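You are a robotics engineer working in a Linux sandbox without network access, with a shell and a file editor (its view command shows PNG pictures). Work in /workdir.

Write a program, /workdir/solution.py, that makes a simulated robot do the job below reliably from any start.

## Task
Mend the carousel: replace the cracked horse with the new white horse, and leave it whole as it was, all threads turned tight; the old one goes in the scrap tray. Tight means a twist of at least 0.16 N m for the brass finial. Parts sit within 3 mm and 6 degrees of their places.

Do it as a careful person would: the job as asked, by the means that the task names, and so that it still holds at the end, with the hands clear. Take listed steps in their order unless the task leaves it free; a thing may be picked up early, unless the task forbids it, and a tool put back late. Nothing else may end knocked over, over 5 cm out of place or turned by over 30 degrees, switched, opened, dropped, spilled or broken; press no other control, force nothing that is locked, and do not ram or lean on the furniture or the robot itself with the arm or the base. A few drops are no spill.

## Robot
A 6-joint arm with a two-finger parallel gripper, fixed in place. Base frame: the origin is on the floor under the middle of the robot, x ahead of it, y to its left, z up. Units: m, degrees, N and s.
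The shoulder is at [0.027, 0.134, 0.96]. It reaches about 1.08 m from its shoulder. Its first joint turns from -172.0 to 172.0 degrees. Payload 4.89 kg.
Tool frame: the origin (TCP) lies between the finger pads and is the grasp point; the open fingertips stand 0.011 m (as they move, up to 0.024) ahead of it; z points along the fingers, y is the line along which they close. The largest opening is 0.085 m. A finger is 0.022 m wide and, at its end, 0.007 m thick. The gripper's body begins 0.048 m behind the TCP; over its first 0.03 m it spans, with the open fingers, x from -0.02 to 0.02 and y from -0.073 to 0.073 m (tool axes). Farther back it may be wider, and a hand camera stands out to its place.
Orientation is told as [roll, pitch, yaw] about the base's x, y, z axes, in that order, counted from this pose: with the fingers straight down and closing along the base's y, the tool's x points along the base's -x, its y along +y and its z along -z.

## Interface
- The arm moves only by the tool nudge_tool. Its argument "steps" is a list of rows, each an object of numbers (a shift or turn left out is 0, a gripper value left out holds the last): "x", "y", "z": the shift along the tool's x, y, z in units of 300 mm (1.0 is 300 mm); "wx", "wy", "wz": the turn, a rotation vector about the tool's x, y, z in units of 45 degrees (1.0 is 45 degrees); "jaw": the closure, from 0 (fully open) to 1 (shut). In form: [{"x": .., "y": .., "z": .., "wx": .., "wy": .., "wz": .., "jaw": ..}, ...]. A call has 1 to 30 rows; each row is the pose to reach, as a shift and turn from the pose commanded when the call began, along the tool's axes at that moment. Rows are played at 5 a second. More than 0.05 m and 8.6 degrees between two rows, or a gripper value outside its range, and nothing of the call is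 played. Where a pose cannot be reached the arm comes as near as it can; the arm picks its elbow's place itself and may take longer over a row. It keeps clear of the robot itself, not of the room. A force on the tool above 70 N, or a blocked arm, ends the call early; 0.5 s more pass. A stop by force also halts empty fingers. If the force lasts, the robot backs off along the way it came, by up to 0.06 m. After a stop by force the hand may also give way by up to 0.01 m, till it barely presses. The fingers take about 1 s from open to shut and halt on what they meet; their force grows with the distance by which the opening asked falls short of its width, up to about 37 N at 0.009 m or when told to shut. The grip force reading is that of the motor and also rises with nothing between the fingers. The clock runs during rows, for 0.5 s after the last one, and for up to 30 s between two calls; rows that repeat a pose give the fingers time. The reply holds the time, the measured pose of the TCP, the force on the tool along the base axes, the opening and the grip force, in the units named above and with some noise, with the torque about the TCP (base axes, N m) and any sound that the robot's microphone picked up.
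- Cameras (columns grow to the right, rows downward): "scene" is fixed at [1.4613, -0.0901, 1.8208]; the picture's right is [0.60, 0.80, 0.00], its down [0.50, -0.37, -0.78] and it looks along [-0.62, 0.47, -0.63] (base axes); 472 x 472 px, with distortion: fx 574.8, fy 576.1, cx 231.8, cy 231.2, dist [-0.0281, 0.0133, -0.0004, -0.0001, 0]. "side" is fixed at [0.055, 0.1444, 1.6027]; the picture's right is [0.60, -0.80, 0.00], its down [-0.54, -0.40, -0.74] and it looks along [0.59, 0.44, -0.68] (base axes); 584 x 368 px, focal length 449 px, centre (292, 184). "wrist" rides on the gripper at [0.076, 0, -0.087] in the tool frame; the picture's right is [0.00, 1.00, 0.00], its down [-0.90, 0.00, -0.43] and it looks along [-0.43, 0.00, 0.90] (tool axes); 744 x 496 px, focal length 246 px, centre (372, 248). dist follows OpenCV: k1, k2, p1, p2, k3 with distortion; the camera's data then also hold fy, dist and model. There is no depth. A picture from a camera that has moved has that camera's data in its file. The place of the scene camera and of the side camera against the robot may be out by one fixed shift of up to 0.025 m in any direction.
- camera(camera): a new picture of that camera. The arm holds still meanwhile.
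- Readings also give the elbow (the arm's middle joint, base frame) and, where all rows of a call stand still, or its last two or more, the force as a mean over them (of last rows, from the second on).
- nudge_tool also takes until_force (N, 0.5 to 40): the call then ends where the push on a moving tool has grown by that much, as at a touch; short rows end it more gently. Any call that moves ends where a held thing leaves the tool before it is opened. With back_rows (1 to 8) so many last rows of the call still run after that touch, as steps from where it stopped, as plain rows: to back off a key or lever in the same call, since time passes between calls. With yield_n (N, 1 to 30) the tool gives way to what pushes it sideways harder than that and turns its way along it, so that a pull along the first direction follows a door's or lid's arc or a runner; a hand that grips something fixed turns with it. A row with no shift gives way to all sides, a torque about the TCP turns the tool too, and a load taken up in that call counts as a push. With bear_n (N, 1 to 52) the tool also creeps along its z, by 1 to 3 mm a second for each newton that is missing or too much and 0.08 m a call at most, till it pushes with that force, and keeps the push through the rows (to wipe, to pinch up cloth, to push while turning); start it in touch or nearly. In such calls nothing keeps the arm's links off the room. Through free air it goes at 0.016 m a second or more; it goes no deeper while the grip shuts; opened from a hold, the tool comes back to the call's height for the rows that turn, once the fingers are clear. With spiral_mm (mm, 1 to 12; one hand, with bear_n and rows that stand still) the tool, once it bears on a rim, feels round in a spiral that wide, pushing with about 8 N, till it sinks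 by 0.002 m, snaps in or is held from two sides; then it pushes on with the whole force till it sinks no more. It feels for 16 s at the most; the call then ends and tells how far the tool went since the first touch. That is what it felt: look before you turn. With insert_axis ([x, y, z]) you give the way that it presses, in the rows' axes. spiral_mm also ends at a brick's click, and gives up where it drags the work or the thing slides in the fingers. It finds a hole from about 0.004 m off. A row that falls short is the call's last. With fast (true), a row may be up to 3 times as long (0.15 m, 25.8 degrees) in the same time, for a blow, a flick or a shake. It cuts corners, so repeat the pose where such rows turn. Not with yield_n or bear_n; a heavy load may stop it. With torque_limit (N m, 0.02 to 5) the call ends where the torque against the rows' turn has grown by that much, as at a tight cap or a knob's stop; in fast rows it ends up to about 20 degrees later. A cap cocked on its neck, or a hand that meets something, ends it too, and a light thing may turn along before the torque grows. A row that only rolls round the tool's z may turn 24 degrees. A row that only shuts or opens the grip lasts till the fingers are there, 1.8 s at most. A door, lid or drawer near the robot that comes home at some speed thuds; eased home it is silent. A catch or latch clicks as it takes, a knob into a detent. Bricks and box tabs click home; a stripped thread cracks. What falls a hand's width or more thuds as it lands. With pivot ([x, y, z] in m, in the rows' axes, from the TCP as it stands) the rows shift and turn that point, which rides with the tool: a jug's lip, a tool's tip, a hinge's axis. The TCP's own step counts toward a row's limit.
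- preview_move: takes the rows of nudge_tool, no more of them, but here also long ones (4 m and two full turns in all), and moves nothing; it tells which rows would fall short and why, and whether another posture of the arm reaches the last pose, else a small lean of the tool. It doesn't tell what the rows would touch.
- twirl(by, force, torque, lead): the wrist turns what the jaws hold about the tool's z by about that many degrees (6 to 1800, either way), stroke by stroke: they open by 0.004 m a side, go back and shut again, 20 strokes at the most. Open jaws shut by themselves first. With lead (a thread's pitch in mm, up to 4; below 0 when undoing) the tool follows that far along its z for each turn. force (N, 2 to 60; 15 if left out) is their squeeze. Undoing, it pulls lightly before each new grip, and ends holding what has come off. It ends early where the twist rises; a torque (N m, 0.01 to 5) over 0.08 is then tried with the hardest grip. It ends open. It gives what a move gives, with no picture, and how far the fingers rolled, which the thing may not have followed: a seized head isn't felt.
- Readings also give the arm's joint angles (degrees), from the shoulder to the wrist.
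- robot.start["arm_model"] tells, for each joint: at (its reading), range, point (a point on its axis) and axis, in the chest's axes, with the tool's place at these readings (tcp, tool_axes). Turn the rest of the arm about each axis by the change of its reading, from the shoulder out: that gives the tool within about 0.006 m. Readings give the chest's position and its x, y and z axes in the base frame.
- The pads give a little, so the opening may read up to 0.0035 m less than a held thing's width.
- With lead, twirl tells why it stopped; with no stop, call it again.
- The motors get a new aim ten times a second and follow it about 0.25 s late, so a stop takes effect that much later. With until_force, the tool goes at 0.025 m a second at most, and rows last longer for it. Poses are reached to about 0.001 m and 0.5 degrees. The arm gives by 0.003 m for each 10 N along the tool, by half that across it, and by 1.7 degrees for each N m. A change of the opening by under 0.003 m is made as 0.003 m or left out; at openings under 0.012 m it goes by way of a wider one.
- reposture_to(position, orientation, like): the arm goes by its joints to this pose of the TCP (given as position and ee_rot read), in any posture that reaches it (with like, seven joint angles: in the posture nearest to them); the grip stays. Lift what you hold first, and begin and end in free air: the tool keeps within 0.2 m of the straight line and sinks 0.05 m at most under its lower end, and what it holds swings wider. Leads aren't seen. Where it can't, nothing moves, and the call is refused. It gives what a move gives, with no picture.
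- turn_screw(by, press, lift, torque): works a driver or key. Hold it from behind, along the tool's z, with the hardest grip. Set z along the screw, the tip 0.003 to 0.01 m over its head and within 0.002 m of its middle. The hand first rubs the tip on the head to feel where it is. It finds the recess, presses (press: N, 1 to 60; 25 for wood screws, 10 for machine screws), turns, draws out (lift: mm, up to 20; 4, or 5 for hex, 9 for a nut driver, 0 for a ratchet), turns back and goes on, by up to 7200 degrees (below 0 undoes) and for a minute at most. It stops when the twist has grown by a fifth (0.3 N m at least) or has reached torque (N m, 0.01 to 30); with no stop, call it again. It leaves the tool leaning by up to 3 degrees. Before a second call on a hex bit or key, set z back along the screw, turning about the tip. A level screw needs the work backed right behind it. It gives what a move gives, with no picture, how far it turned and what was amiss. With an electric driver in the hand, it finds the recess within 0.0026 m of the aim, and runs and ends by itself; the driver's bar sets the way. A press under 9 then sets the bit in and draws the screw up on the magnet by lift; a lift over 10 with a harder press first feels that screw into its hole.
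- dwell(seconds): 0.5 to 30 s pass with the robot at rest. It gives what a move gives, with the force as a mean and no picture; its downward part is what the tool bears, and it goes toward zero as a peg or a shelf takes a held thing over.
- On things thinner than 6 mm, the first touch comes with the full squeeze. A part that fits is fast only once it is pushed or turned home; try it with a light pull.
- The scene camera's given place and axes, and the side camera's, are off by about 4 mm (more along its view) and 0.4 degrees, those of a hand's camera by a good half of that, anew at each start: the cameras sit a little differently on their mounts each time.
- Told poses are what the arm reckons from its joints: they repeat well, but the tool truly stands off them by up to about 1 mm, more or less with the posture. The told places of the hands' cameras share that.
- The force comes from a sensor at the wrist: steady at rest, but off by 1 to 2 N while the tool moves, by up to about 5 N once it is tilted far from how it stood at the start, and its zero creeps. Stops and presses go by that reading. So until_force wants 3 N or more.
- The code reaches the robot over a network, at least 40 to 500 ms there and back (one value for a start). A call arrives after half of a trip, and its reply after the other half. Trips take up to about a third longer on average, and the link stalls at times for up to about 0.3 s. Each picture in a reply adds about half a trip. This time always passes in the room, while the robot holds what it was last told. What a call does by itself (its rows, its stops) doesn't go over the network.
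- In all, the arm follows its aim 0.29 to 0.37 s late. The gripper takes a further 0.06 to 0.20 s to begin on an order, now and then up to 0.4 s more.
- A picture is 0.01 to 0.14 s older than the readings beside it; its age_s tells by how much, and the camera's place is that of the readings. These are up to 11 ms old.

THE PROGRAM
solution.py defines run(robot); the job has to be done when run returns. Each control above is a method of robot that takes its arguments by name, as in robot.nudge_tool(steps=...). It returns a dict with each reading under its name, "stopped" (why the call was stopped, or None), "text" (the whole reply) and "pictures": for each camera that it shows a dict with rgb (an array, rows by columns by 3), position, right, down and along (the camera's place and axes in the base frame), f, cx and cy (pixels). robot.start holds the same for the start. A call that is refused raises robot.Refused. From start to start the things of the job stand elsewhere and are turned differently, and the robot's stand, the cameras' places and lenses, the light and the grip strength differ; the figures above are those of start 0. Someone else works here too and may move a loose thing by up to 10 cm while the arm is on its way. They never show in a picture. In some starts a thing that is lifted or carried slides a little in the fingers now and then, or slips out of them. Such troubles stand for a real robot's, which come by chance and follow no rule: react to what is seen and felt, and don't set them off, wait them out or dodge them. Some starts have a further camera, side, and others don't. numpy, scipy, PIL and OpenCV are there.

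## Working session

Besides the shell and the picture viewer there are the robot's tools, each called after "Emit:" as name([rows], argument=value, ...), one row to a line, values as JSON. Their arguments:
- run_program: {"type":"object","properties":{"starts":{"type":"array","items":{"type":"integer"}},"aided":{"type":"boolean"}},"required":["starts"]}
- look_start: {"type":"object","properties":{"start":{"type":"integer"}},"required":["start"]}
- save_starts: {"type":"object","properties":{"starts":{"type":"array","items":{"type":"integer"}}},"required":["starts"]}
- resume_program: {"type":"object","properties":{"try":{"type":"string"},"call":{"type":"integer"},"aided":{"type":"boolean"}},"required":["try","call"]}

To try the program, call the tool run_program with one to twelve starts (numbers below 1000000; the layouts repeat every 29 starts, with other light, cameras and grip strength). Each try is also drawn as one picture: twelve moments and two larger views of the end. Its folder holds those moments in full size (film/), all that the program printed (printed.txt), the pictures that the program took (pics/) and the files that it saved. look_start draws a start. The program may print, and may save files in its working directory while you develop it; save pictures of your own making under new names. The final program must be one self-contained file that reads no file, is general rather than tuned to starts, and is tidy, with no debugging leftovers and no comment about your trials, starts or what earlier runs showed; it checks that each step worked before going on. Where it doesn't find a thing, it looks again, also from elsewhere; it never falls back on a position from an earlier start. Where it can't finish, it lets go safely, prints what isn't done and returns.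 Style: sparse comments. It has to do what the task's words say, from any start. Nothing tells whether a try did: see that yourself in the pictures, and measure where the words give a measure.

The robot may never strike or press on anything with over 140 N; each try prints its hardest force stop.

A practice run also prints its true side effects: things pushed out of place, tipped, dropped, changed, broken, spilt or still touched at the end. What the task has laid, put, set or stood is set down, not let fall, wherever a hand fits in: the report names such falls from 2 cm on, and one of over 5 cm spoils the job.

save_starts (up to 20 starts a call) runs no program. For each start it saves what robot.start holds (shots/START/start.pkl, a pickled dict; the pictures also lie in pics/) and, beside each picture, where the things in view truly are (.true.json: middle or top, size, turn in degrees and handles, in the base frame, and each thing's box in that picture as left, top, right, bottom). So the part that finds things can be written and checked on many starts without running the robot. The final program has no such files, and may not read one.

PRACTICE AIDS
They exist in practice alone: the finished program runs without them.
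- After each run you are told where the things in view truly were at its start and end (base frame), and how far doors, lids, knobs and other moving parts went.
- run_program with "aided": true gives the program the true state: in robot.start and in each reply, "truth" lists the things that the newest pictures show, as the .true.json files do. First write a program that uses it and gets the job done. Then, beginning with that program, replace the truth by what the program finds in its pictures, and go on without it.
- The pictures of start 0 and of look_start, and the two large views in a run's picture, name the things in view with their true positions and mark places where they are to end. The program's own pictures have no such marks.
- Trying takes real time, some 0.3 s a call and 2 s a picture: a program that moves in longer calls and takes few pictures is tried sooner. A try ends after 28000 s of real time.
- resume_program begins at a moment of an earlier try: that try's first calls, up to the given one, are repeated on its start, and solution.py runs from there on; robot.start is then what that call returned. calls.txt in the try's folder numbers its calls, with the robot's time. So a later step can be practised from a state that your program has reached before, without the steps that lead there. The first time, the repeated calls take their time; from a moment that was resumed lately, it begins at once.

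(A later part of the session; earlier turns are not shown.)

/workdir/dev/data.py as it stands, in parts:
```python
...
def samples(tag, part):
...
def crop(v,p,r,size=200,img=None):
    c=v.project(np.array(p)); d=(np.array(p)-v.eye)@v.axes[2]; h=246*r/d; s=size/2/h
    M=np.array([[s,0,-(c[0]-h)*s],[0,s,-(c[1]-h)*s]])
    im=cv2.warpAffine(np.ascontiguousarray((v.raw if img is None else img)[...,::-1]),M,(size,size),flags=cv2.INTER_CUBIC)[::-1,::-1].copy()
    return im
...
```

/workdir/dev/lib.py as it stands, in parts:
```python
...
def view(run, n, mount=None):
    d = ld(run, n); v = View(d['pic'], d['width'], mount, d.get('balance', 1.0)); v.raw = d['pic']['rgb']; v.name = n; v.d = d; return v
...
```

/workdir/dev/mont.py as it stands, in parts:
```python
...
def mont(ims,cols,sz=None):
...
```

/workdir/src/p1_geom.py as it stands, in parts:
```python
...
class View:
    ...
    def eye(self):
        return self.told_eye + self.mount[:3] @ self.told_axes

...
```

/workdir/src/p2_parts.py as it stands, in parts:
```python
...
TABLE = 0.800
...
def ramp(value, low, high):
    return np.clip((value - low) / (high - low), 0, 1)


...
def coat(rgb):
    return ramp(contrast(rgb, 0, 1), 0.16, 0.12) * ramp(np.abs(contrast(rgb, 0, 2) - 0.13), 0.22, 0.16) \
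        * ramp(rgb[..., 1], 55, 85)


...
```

View /workdir/dev/m2.png

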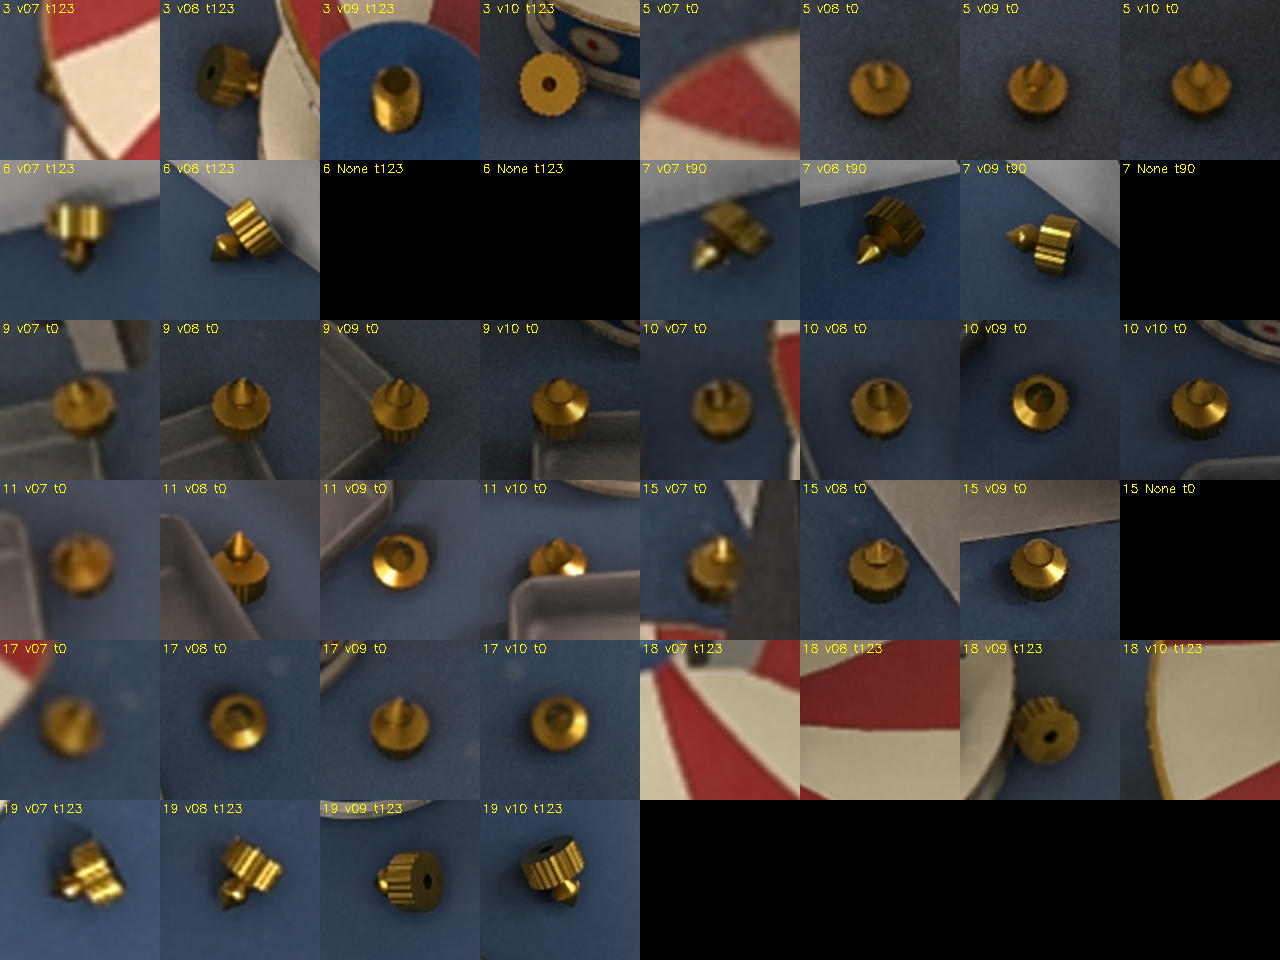

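View /workdir/dev/m1.png

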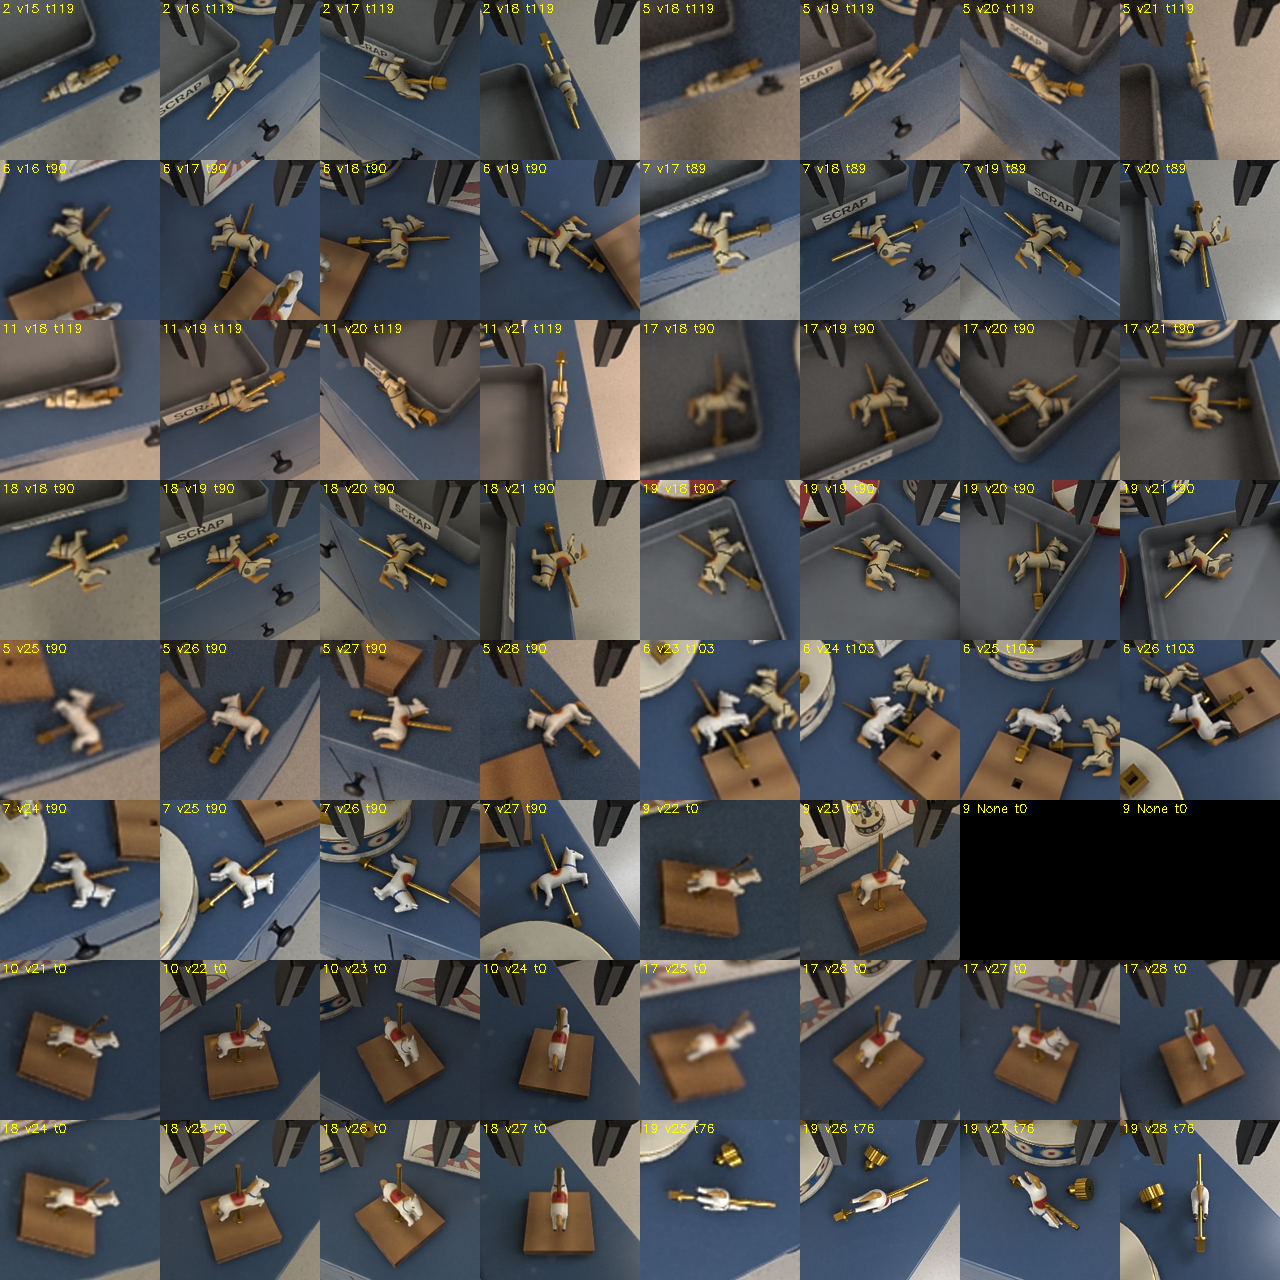

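```bash
cd /workdir; cat > dev/t17.py <<'E'
from dev.data import *
ims=[]
for s in samples('018','finial'):
    for n in s['near'][:2]:
        v=V(s['run'],n)
        m=(v.rgb[...,1]-v.rgb[...,2])/(v.rgb[...,1]+v.rgb[...,2]+6)
        ims.append(crop(v,s['true']['centre'],0.03,128,np.uint8(np.clip(v.rgb*1.5,0,255))))
        g=np.dstack([ramp(m,0.1,0.2),ramp(m,0.0,0.1),ramp(m,-0.1,0.0)])
        ims.append(crop(v,s['true']['centre'],0.03,128,np.uint8(g*255)))
cv2.imwrite('dev/m1.png',mont(ims,10))
E
python3 -m dev.t17
```

```text
(no output)
```

View /workdir/dev/m1.png

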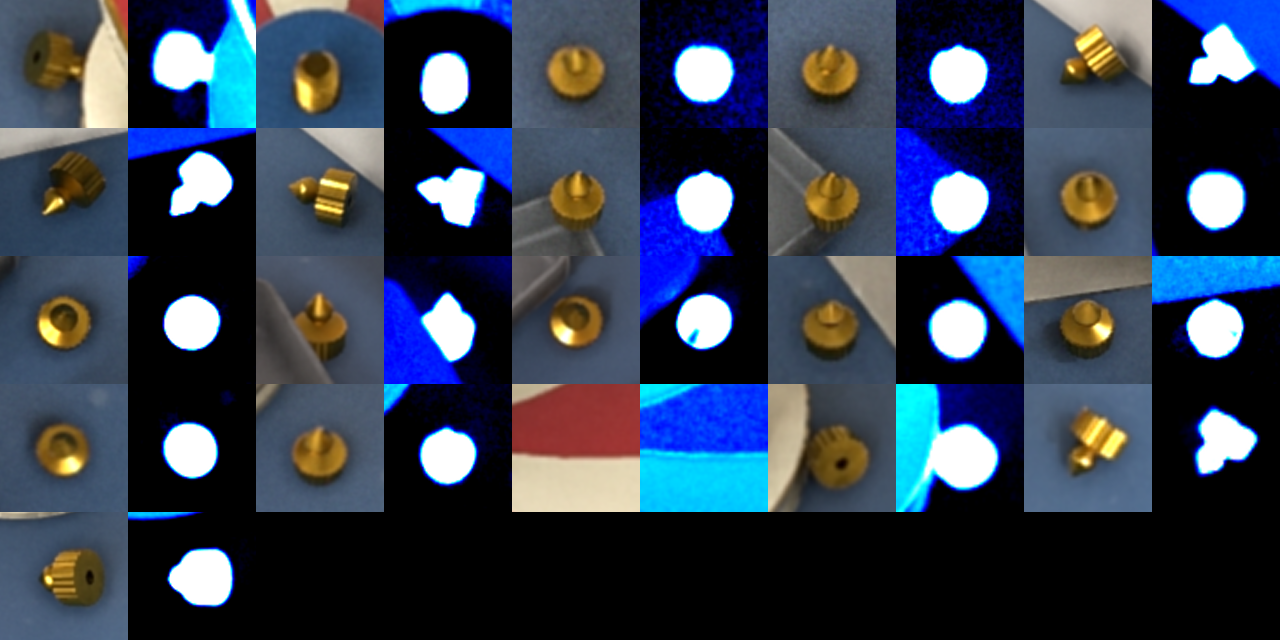

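```bash
cd /workdir; cat > dev/t18.py <<'E'
from dev.data import *
ims=[]
for s in samples('018','canopy'):
    if s['true']['tilt']>5:
        for n in [s['over']]+s['near']:
            ims.append(crop(V(s['run'],n),s['true']['centre'],0.13,300))
cv2.imwrite('dev/m1.png',mont(ims,4))
E
python3 -m dev.t18
```

```text
(no output)
```

View /workdir/dev/m1.png

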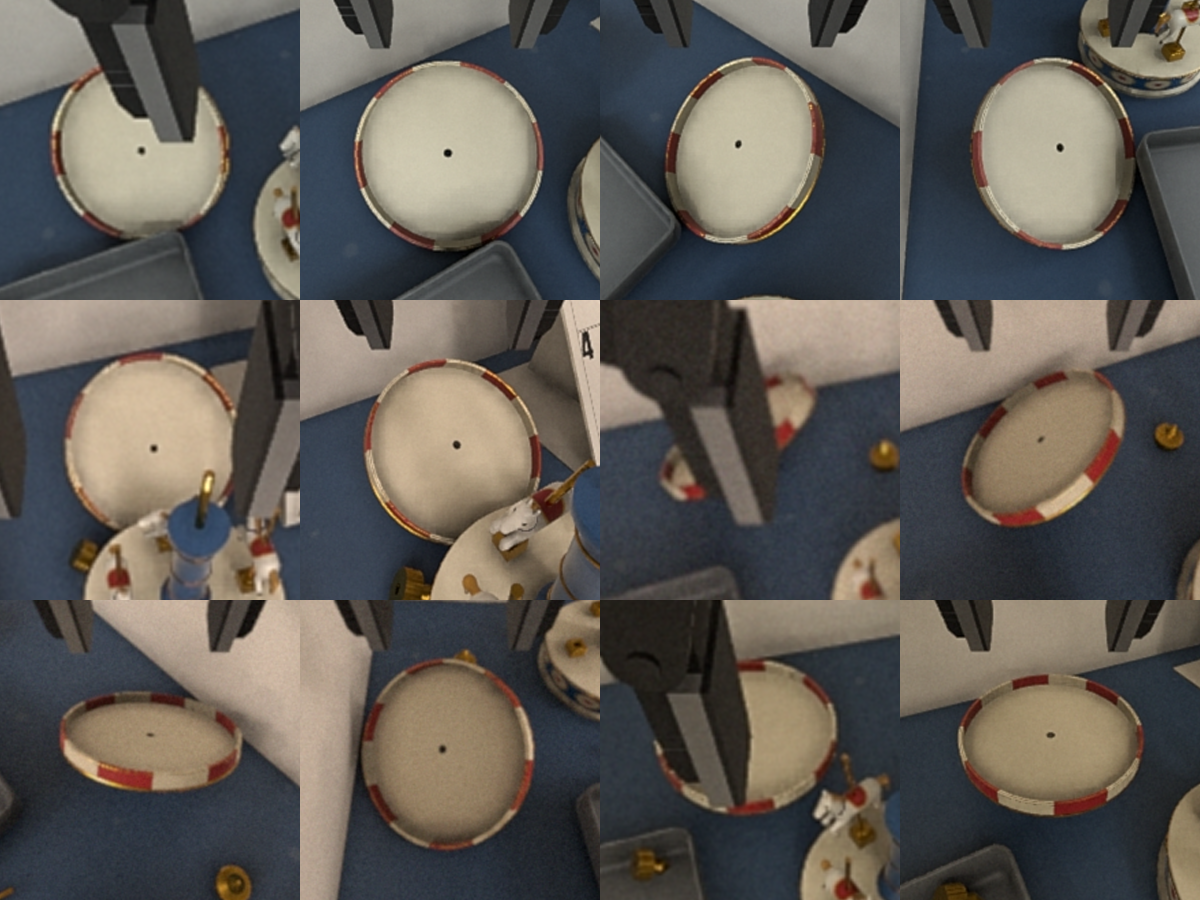

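```bash
cd /workdir; cat > dev/find.py <<'E'
from dev.data import *
import time
def gold(rgb):
    r, g, b = np.moveaxis(rgb, -1, 0)
    return ramp((g - b) / (g + b + 6), 0.12, 0.22) * ramp((g - b) / np.maximum(r - b, 1), 0.48, 0.58)
def stain(view, stuff, widest, blur):
    """Where that stuff shows in patches of at most that width."""
    scale = view.f[0] / (view.eye[2] - TABLE)
    m = np.float32(stuff(view.rgb))
    k = int(widest * scale) | 1
    m = cv2.morphologyEx(m, cv2.MORPH_TOPHAT, cv2.getStructuringElement(cv2.MORPH_ELLIPSE, (k, k)))
    return cv2.GaussianBlur(m * view.clear, (0, 0), blur * scale)
if __name__=='__main__':
    ims=[]
    for part in ('cracked horse','new horse'):
      for s in samples('018',part):
        for n in s['near'][:1]:
            v=V(s['run'],n)
            ims.append(crop(v,s['true']['centre'],0.08,160,np.uint8(np.clip(v.rgb*1.3,0,255))))
            g=np.dstack([stain(v,gold,0.02,0.0003),stain(v,coat,0.03,0.0003),coat(v.rgb)*0.6])
            ims.append(crop(v,s['true']['centre'],0.08,160,np.uint8(g*255)))
    cv2.imwrite('dev/m1.png',mont(ims,8))
E
python3 -m dev.find
```

```text
(no output)
```

View /workdir/dev/m1.png

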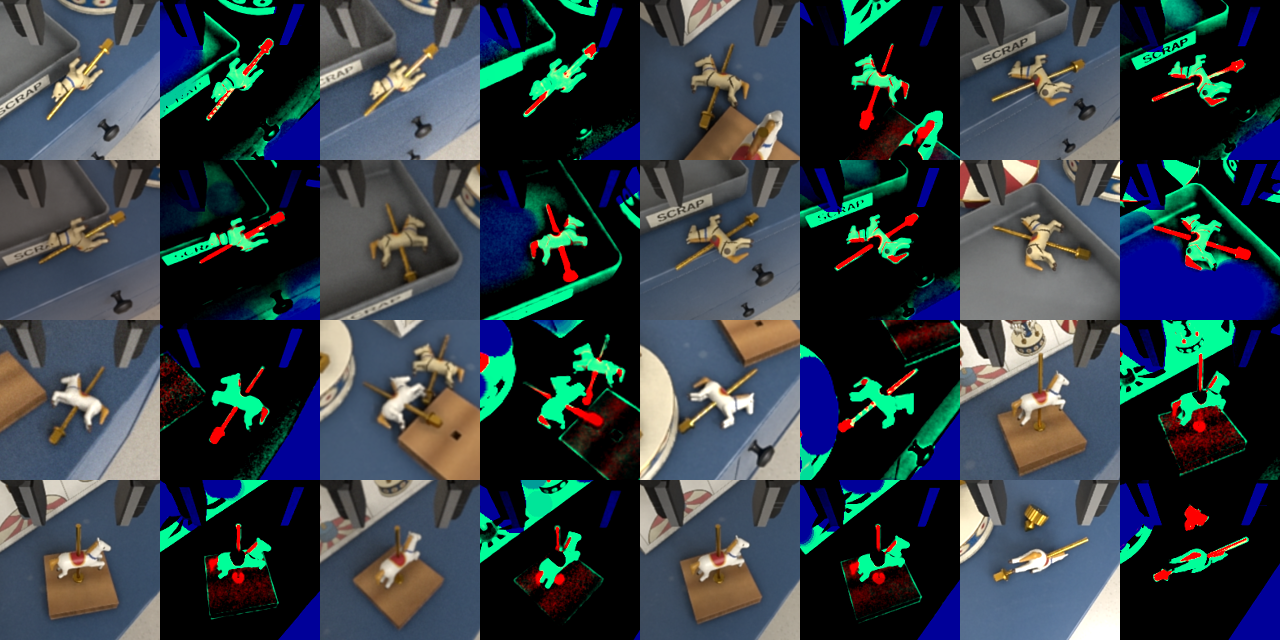

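```bash
cd /workdir; ls; ls dev runs | head -100; cat dev/build.sh; wc -l src/*; cat src/p0_head.py src/p1_geom.py
```

```text
__pycache__
dev
pics
runs
shots
solution.py
src
start0
dev:
D.json
base.py
build.sh
cam.py
collect.py
data.py
drops.py
e1.py
e2.py
e3.py
e4.py
e5.py
e6.py
e7.py
e8.py
find.py
hook.py
horse.py
inject.py
jumps.py
lib.py
m1.png
m2.png
m3.png
models.py
mont.py
mount0.npy
only_survey.py
p2.tmp
rect.py
show.py
src_v1
summ.py
t1.py
t10.py
t11.py
t12.py
t13.py
t14.py
t15.py
t16.py
t17.py
t18.py
t2.py
t3.py
t4.py
t5.py
t6.py
t7.py
t8.py
t9.py

runs:
003_start0
004_start0
005_start0
006_start0
007_start0
008_start0
009_start0
010_start0
011_start13
011_start16
011_start2
012_start13
012_start16
012_start2
013_start0
013_start13
013_start16
013_start2
014_start16
015_start1
015_start10
015_start11
015_start12
015_start14
015_start3
015_start4
015_start5
015_start6
015_start7
015_start8
015_start9
016_start0
016_start1
016_start13
016_start14
016_start4
016_start8
017_start0
017_start1
017_start13
017_start14
017_start4
017_start8
018_start10
018_start11
018_start15
#!/bin/bash
# usage: build.sh [extra dev files...]; no args = final program
cd /workdir; cat src/p*.py "$@" > solution.py; python3 -m py_compile solution.py && wc -l solution.py
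   14 src/p0_head.py
  277 src/p1_geom.py
  397 src/p2_parts.py
  149 src/p3_arm.py
   86 src/p4_room.py
  261 src/p5_job.py
  438 src/p6_steps.py
 1622 total
"""Mend the carousel: swap the cracked horse for the new one and close it up again.

Every part is located by fitting a small 3D edge model to pictures of the hand camera.
Each step is checked by sight or touch and repeated if it did not work.
"""
from contextlib import suppress
from itertools import takewhile

import cv2
import numpy as np
from scipy.spatial.transform import Rotation

MM = 0.001
EX, EY, EZ = np.eye(3)


# ---------------------------------------------------------------- geometry

def unit(v):
    return v / np.maximum(np.linalg.norm(v, axis=-1, keepdims=True), 1e-12)


def wrap(angle, period=360.0):
    return (angle + period / 2) % period - period / 2


def turned(axis, degrees):
    return Rotation.from_rotvec(np.radians(degrees) * np.asarray(axis, float)).as_matrix()


def heading(degrees):
    a = np.radians(degrees)
    return np.stack([np.cos(a), np.sin(a), np.zeros_like(a)], -1)


def bearing(v):
    return float(np.degrees(np.arctan2(v[1], v[0])))


def gap(a, b):
    """Distance as seen from above."""
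    return float(np.hypot(a[0] - b[0], a[1] - b[1]))


def at_height(p, z):
    return np.array([p[0], p[1], z], float)


class Pose:
    def __init__(self, p, R=None):
        self.p = np.array(p, float)
        self.R = np.eye(3) if R is None else R

    def __call__(self, points):
        return self.p + np.asarray(points) @ self.R.T

    def __matmul__(self, other):
        return Pose(self(other.p), self.R @ other.R)

    def inv(self):
        return Pose(-self.R.T @ self.p, self.R.T)

    @property
    def yaw(self):
        return bearing(self.R[:, 0])

    @property
    def lean(self):
        return float(np.degrees(np.arccos(np.clip(self.R[2, 2], -1, 1))))


def upright(p, yaw=0.0):
    return Pose(p, turned(EZ, yaw))


def raised(pose, by):
    return Pose(pose.p + by * EZ, pose.R)


def between(start, end):
    """The shift (m) and turn (degrees) from one pose to the other, in the first one's axes."""
    local = start.inv() @ end
    return np.r_[local.p, Rotation.from_matrix(local.R).as_rotvec(degrees=True)]


def moved(pose, move):
    return pose @ Pose(move[:3], turned(move[3:], 1))


def close(a, b, distance, angle):
    miss = between(a, b)
    return np.linalg.norm(miss[:3]) < distance and np.linalg.norm(miss[3:]) < angle


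# ---------------------------------------------------------------- pictures

class View:
    """A picture with its camera. The hand camera's mount is a shared 6-vector of corrections."""

    def __init__(self, picture, opening=None, mount=None, balance=1.0):
        self.rgb = cv2.GaussianBlur(np.float32(picture['rgb'] * balance), (0, 0), 0.6)
        self.told_eye = np.array(picture['position'], float)
        self.told_axes = np.array([picture[k] for k in ('right', 'down', 'along')], float)
        self.f = np.array([picture['f'], picture.get('fy') or picture['f']], float)
        self.centre = np.array([picture['cx'], picture['cy']], float) - 0.5
        self.dist = picture.get('dist')
        self.mount = np.zeros(6) if mount is None else mount
        self.clear = np.ones(self.rgb.shape[:2], np.uint8)
        if opening is not None:
            self.hide_gripper(opening)

    @property
    def eye(self):
        return self.told_eye + self.mount[:3] @ self.told_axes

    @property
    def axes(self):
        return Rotation.from_rotvec(self.mount[3:]).as_matrix() @ self.told_axes

    def hide_gripper(self, opening):
        tool = Pose(-CAMERA_AXES @ CAMERA_AT, CAMERA_AXES)
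        tip, half = fingertips(opening), opening / 2
        height, width = self.clear.shape
        for side in (-1, 1):
            corners = tool([(-0.011, side * half, -0.02), (-0.011, side * half, tip),
                            (0.011, side * half, tip), (0.011, side * (half + 0.009), tip),
                            (0.011, side * (half + 0.03), -0.02)])
            corners = corners - self.mount[:3]
            uv = self.centre + self.f * corners[:, :2] / corners[:, 2:]
            outline = np.vstack([uv, [uv[-1, 0] + side * 0.3 * width, height], [uv[0, 0], height]])
            outline[2:5, 1] -= 3
            cv2.fillPoly(self.clear, [np.round(outline).astype(np.int32)], 0)
        self.clear[int(0.81 * height):] = 0

    def project(self, points):
        local = (np.asarray(points) - self.eye) @ self.axes.T
        xy = local[..., :2] / np.maximum(local[..., 2:], 1e-4)
        if self.dist is not None:
            rr = np.minimum((xy ** 2).sum(-1, keepdims=True), 1.0)
            xy = xy * (1 + rr * (self.dist[0] + rr * self.dist[1]))
        return self.centre + self.f * xy

    def ray(self, uv):
        xy = (np.asarray(uv, float) - self.centre) / self.f
        return unit(np.append(xy, 1.0) @ self.axes)

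    def on_level(self, uv, z):
        ray = self.ray(uv)
        return self.eye + ray * (z - self.eye[2]) / ray[2]

    def sample(self, uv):
        """Colours at these pixels, and whether each is in plain sight."""
        shape = uv.shape[:-1]
        flat = np.clip(uv.reshape(-1, 2), -9, 9999).astype(np.float32)
        count = len(flat)
        grid = np.resize(flat, (count // 1024 + 1, 1024, 2))
        rgb = cv2.remap(self.rgb, grid, None, cv2.INTER_LINEAR, borderMode=cv2.BORDER_REPLICATE)
        seen = cv2.remap(self.clear, grid, None, cv2.INTER_NEAREST)
        return (rgb.reshape(-1, 3)[:count].reshape(*shape, 3),
                seen.reshape(-1)[:count].reshape(shape) > 0)

    def colours(self, points):
        return self.sample(self.project(points))


CAMERA_AT = np.array([0.0757, 0.0, -0.0863])
CAMERA_AXES = unit(np.array([[0, 1, 0], [-0.9028, 0, -0.4301], [-0.4301, 0, 0.9028]]))


def fingertips(opening):
    """How far the fingertips stand ahead of the TCP."""
    return float(np.sqrt(0.057 ** 2 - (opening / 2 - 0.0053) ** 2) - 0.0325)


# ---------------------------------------------------------------- edge models
# A model maps the eye (in the part's frame) to rows of: point, tangent, outward direction and
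# the colour channel that falls on the way out (zero: any change of colour).

RED, WARM, BLUE = (1, -1, 0), (1, 0, -1), (-1, 0, 1)
PALE, DARK, ANY = (0.33, 0.33, 0.33), (-0.33, -0.33, -0.33), (0, 0, 0)


def edges(points, tangent, outward, channel):
    points = np.atleast_2d(points)
    return np.hstack([np.broadcast_to(np.asarray(a, float), points.shape)
                      for a in (points, tangent, outward, channel)])


def line(a, b, outward, channel, count):
    a, b = np.asarray(a, float), np.asarray(b, float)
    steps = (np.arange(count)[:, None] + 0.5) / count
    return edges(a + steps * (b - a), unit(b - a), outward, channel)


def arc(radius, z, channel, angles, outward=None):
    out = heading(angles)
    return edges(radius * out + z * EZ, heading(angles + 90), out if outward is None else outward, channel)


def half_round(eye, far, count, spread=80):
    return bearing(eye) + 180 * far + np.linspace(-spread, spread, count)


def post(eye, foot, radius, low, high, channel, count):
    """The two flanks of an upright cylinder."""
    foot = np.asarray(foot, float)
    towards = unit(at_height(eye - foot, 0))
    inset = min(radius / max(gap(eye, foot), 1e-6), 1.0)
    rows = []
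    for side in (-1, 1):
        out = side * np.cross(EZ, towards) * np.sqrt(1 - inset ** 2) + towards * inset
        rows.append(line(foot + radius * out + low * EZ, foot + radius * out + high * EZ, out, channel, count))
    return np.vstack(rows)


def box(eye, centre, half, low, high, channel, count, yaw=0.0):
    """The outline of a square prism seen from above."""
    rows = []
    normals = heading(yaw + 90.0 * np.arange(4))
    facing = normals @ (eye - centre) > half
    for k, out in enumerate(normals):
        side = np.cross(EZ, out)
        middle = centre + half * out + (low if facing[k] else high) * EZ
        rows.append(line(middle - 0.85 * half * side, middle + 0.85 * half * side,
                         -EZ + out if facing[k] else out, channel, count))
        if facing[k] != facing[(k + 1) % 4]:
            corner = centre + half * (out + side)
            rows.append(line(corner + low * EZ, corner + high * EZ, out + side, channel, 2))
    return np.vstack(rows)


def find_edges(view, rows, pose, reach):
    """Searches across each model edge; gives the points, the pixels found, normals and flags."""
    points = pose(rows[:, :3])
    uv = view.project(points)
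    along = unit(view.project(points + 1e-4 * rows[:, 3:6] @ pose.R.T) - uv)
    normal = along[:, ::-1] * (1, -1)
    outward = view.project(points + 1e-4 * rows[:, 6:9] @ pose.R.T) - uv
    normal *= np.where((normal * outward).sum(1) < 0, -1.0, 1.0)[:, None]
    offsets = np.arange(-reach - 1, reach + 1.01, 0.5)
    grid = uv[:, None, None] + offsets[:, None, None] * normal[:, None, None] \
        + np.array([-1.0, 0.0, 1.0])[:, None] * along[:, None, None]
    rgb, seen = view.sample(grid)
    profile = rgb.mean(2)
    fall = profile[:, :-2] - profile[:, 2:]
    channel = rows[:, 9:]
    fall = np.where(channel.any(1)[:, None], np.einsum('nkc,nc->nk', fall, channel),
                    np.linalg.norm(fall, axis=2) * 0.6)
    inner, offsets = fall[:, 1:-1], offsets[2:-2]
    peak = (inner >= fall[:, :-2]) & (inner > fall[:, 2:]) & (inner > 3.5)
    best = np.argmax(peak * np.sqrt(np.abs(inner)) * np.exp(-0.7 * (offsets / reach) ** 2), 1)
    n = np.arange(len(rows))
    before, top, after = fall[n, best], fall[n, best + 1], fall[n, best + 2]
    shift = offsets[best] + 0.25 * (before - after) / np.minimum(before - 2 * top + after, -1e-6)
    visible = seen[:, seen.shape[1] // 2, 1]
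    return points, uv + np.where(peak[n, best], shift, 0)[:, None] * normal, normal, \
        peak[n, best] & visible, visible


def fit(model, views, guess, slack, reaches=(6, 4, 3, 2, 2), mount_slack=None):
    """Fits a part's pose to the pictures. slack: prior spread in x, y, z (m), lean and yaw (deg).

    With mount_slack the camera mount is refined too. The pose gets .support, the share of
    the model's visible edges that were found in the worst picture.
    """
    sigma = np.r_[slack[:3], np.radians([slack[3], slack[3], slack[4]]),
                  np.zeros(6) if mount_slack is None else mount_slack]
    pose, mount = Pose(guess.p, guess.R), views[0].mount
    for reach in reaches:
        found = [(view, rows := model(pose.inv()(view.eye)), *find_edges(view, rows, pose, reach)[1:])
                 for view in views]
        for scale in (reach / 2, reach / 4, reach / 4):
            drift = np.r_[pose.p - guess.p, Rotation.from_matrix(pose.R @ guess.R.T).as_rotvec(), mount]
            H, g, support = np.eye(12), -drift / np.maximum(sigma, 1e-9) * (sigma > 0), []
            for view, rows, target, normal, ok, visible in found:
                points = pose(rows[ok, :3])
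                local = (points - view.eye) @ view.axes.T
                miss = ((target[ok] - view.project(points)) * normal[ok]).sum(1)
                pull = normal[ok] * view.f / local[:, 2:]
                pull = np.c_[pull, -(pull * local[:, :2]).sum(1) / local[:, 2]]
                world = pull @ view.axes
                J = np.c_[world, np.cross(points - pose.p, world), -pull, np.cross(local, pull)] * sigma
                weight = 1 / (1 + (miss / scale) ** 2) ** 2
                H += (J.T * weight) @ J
                g += (J.T * weight) @ miss
                support.append((np.abs(miss) < 0.9).sum() / max(visible.sum(), 0.3 * len(rows)))
            step = np.linalg.solve(H, g) * sigma
            pose = Pose(pose.p + step[:3], Rotation.from_rotvec(step[3:6]).as_matrix() @ pose.R)
            mount += step[6:]
    pose.support = min(support)
    return pose
```

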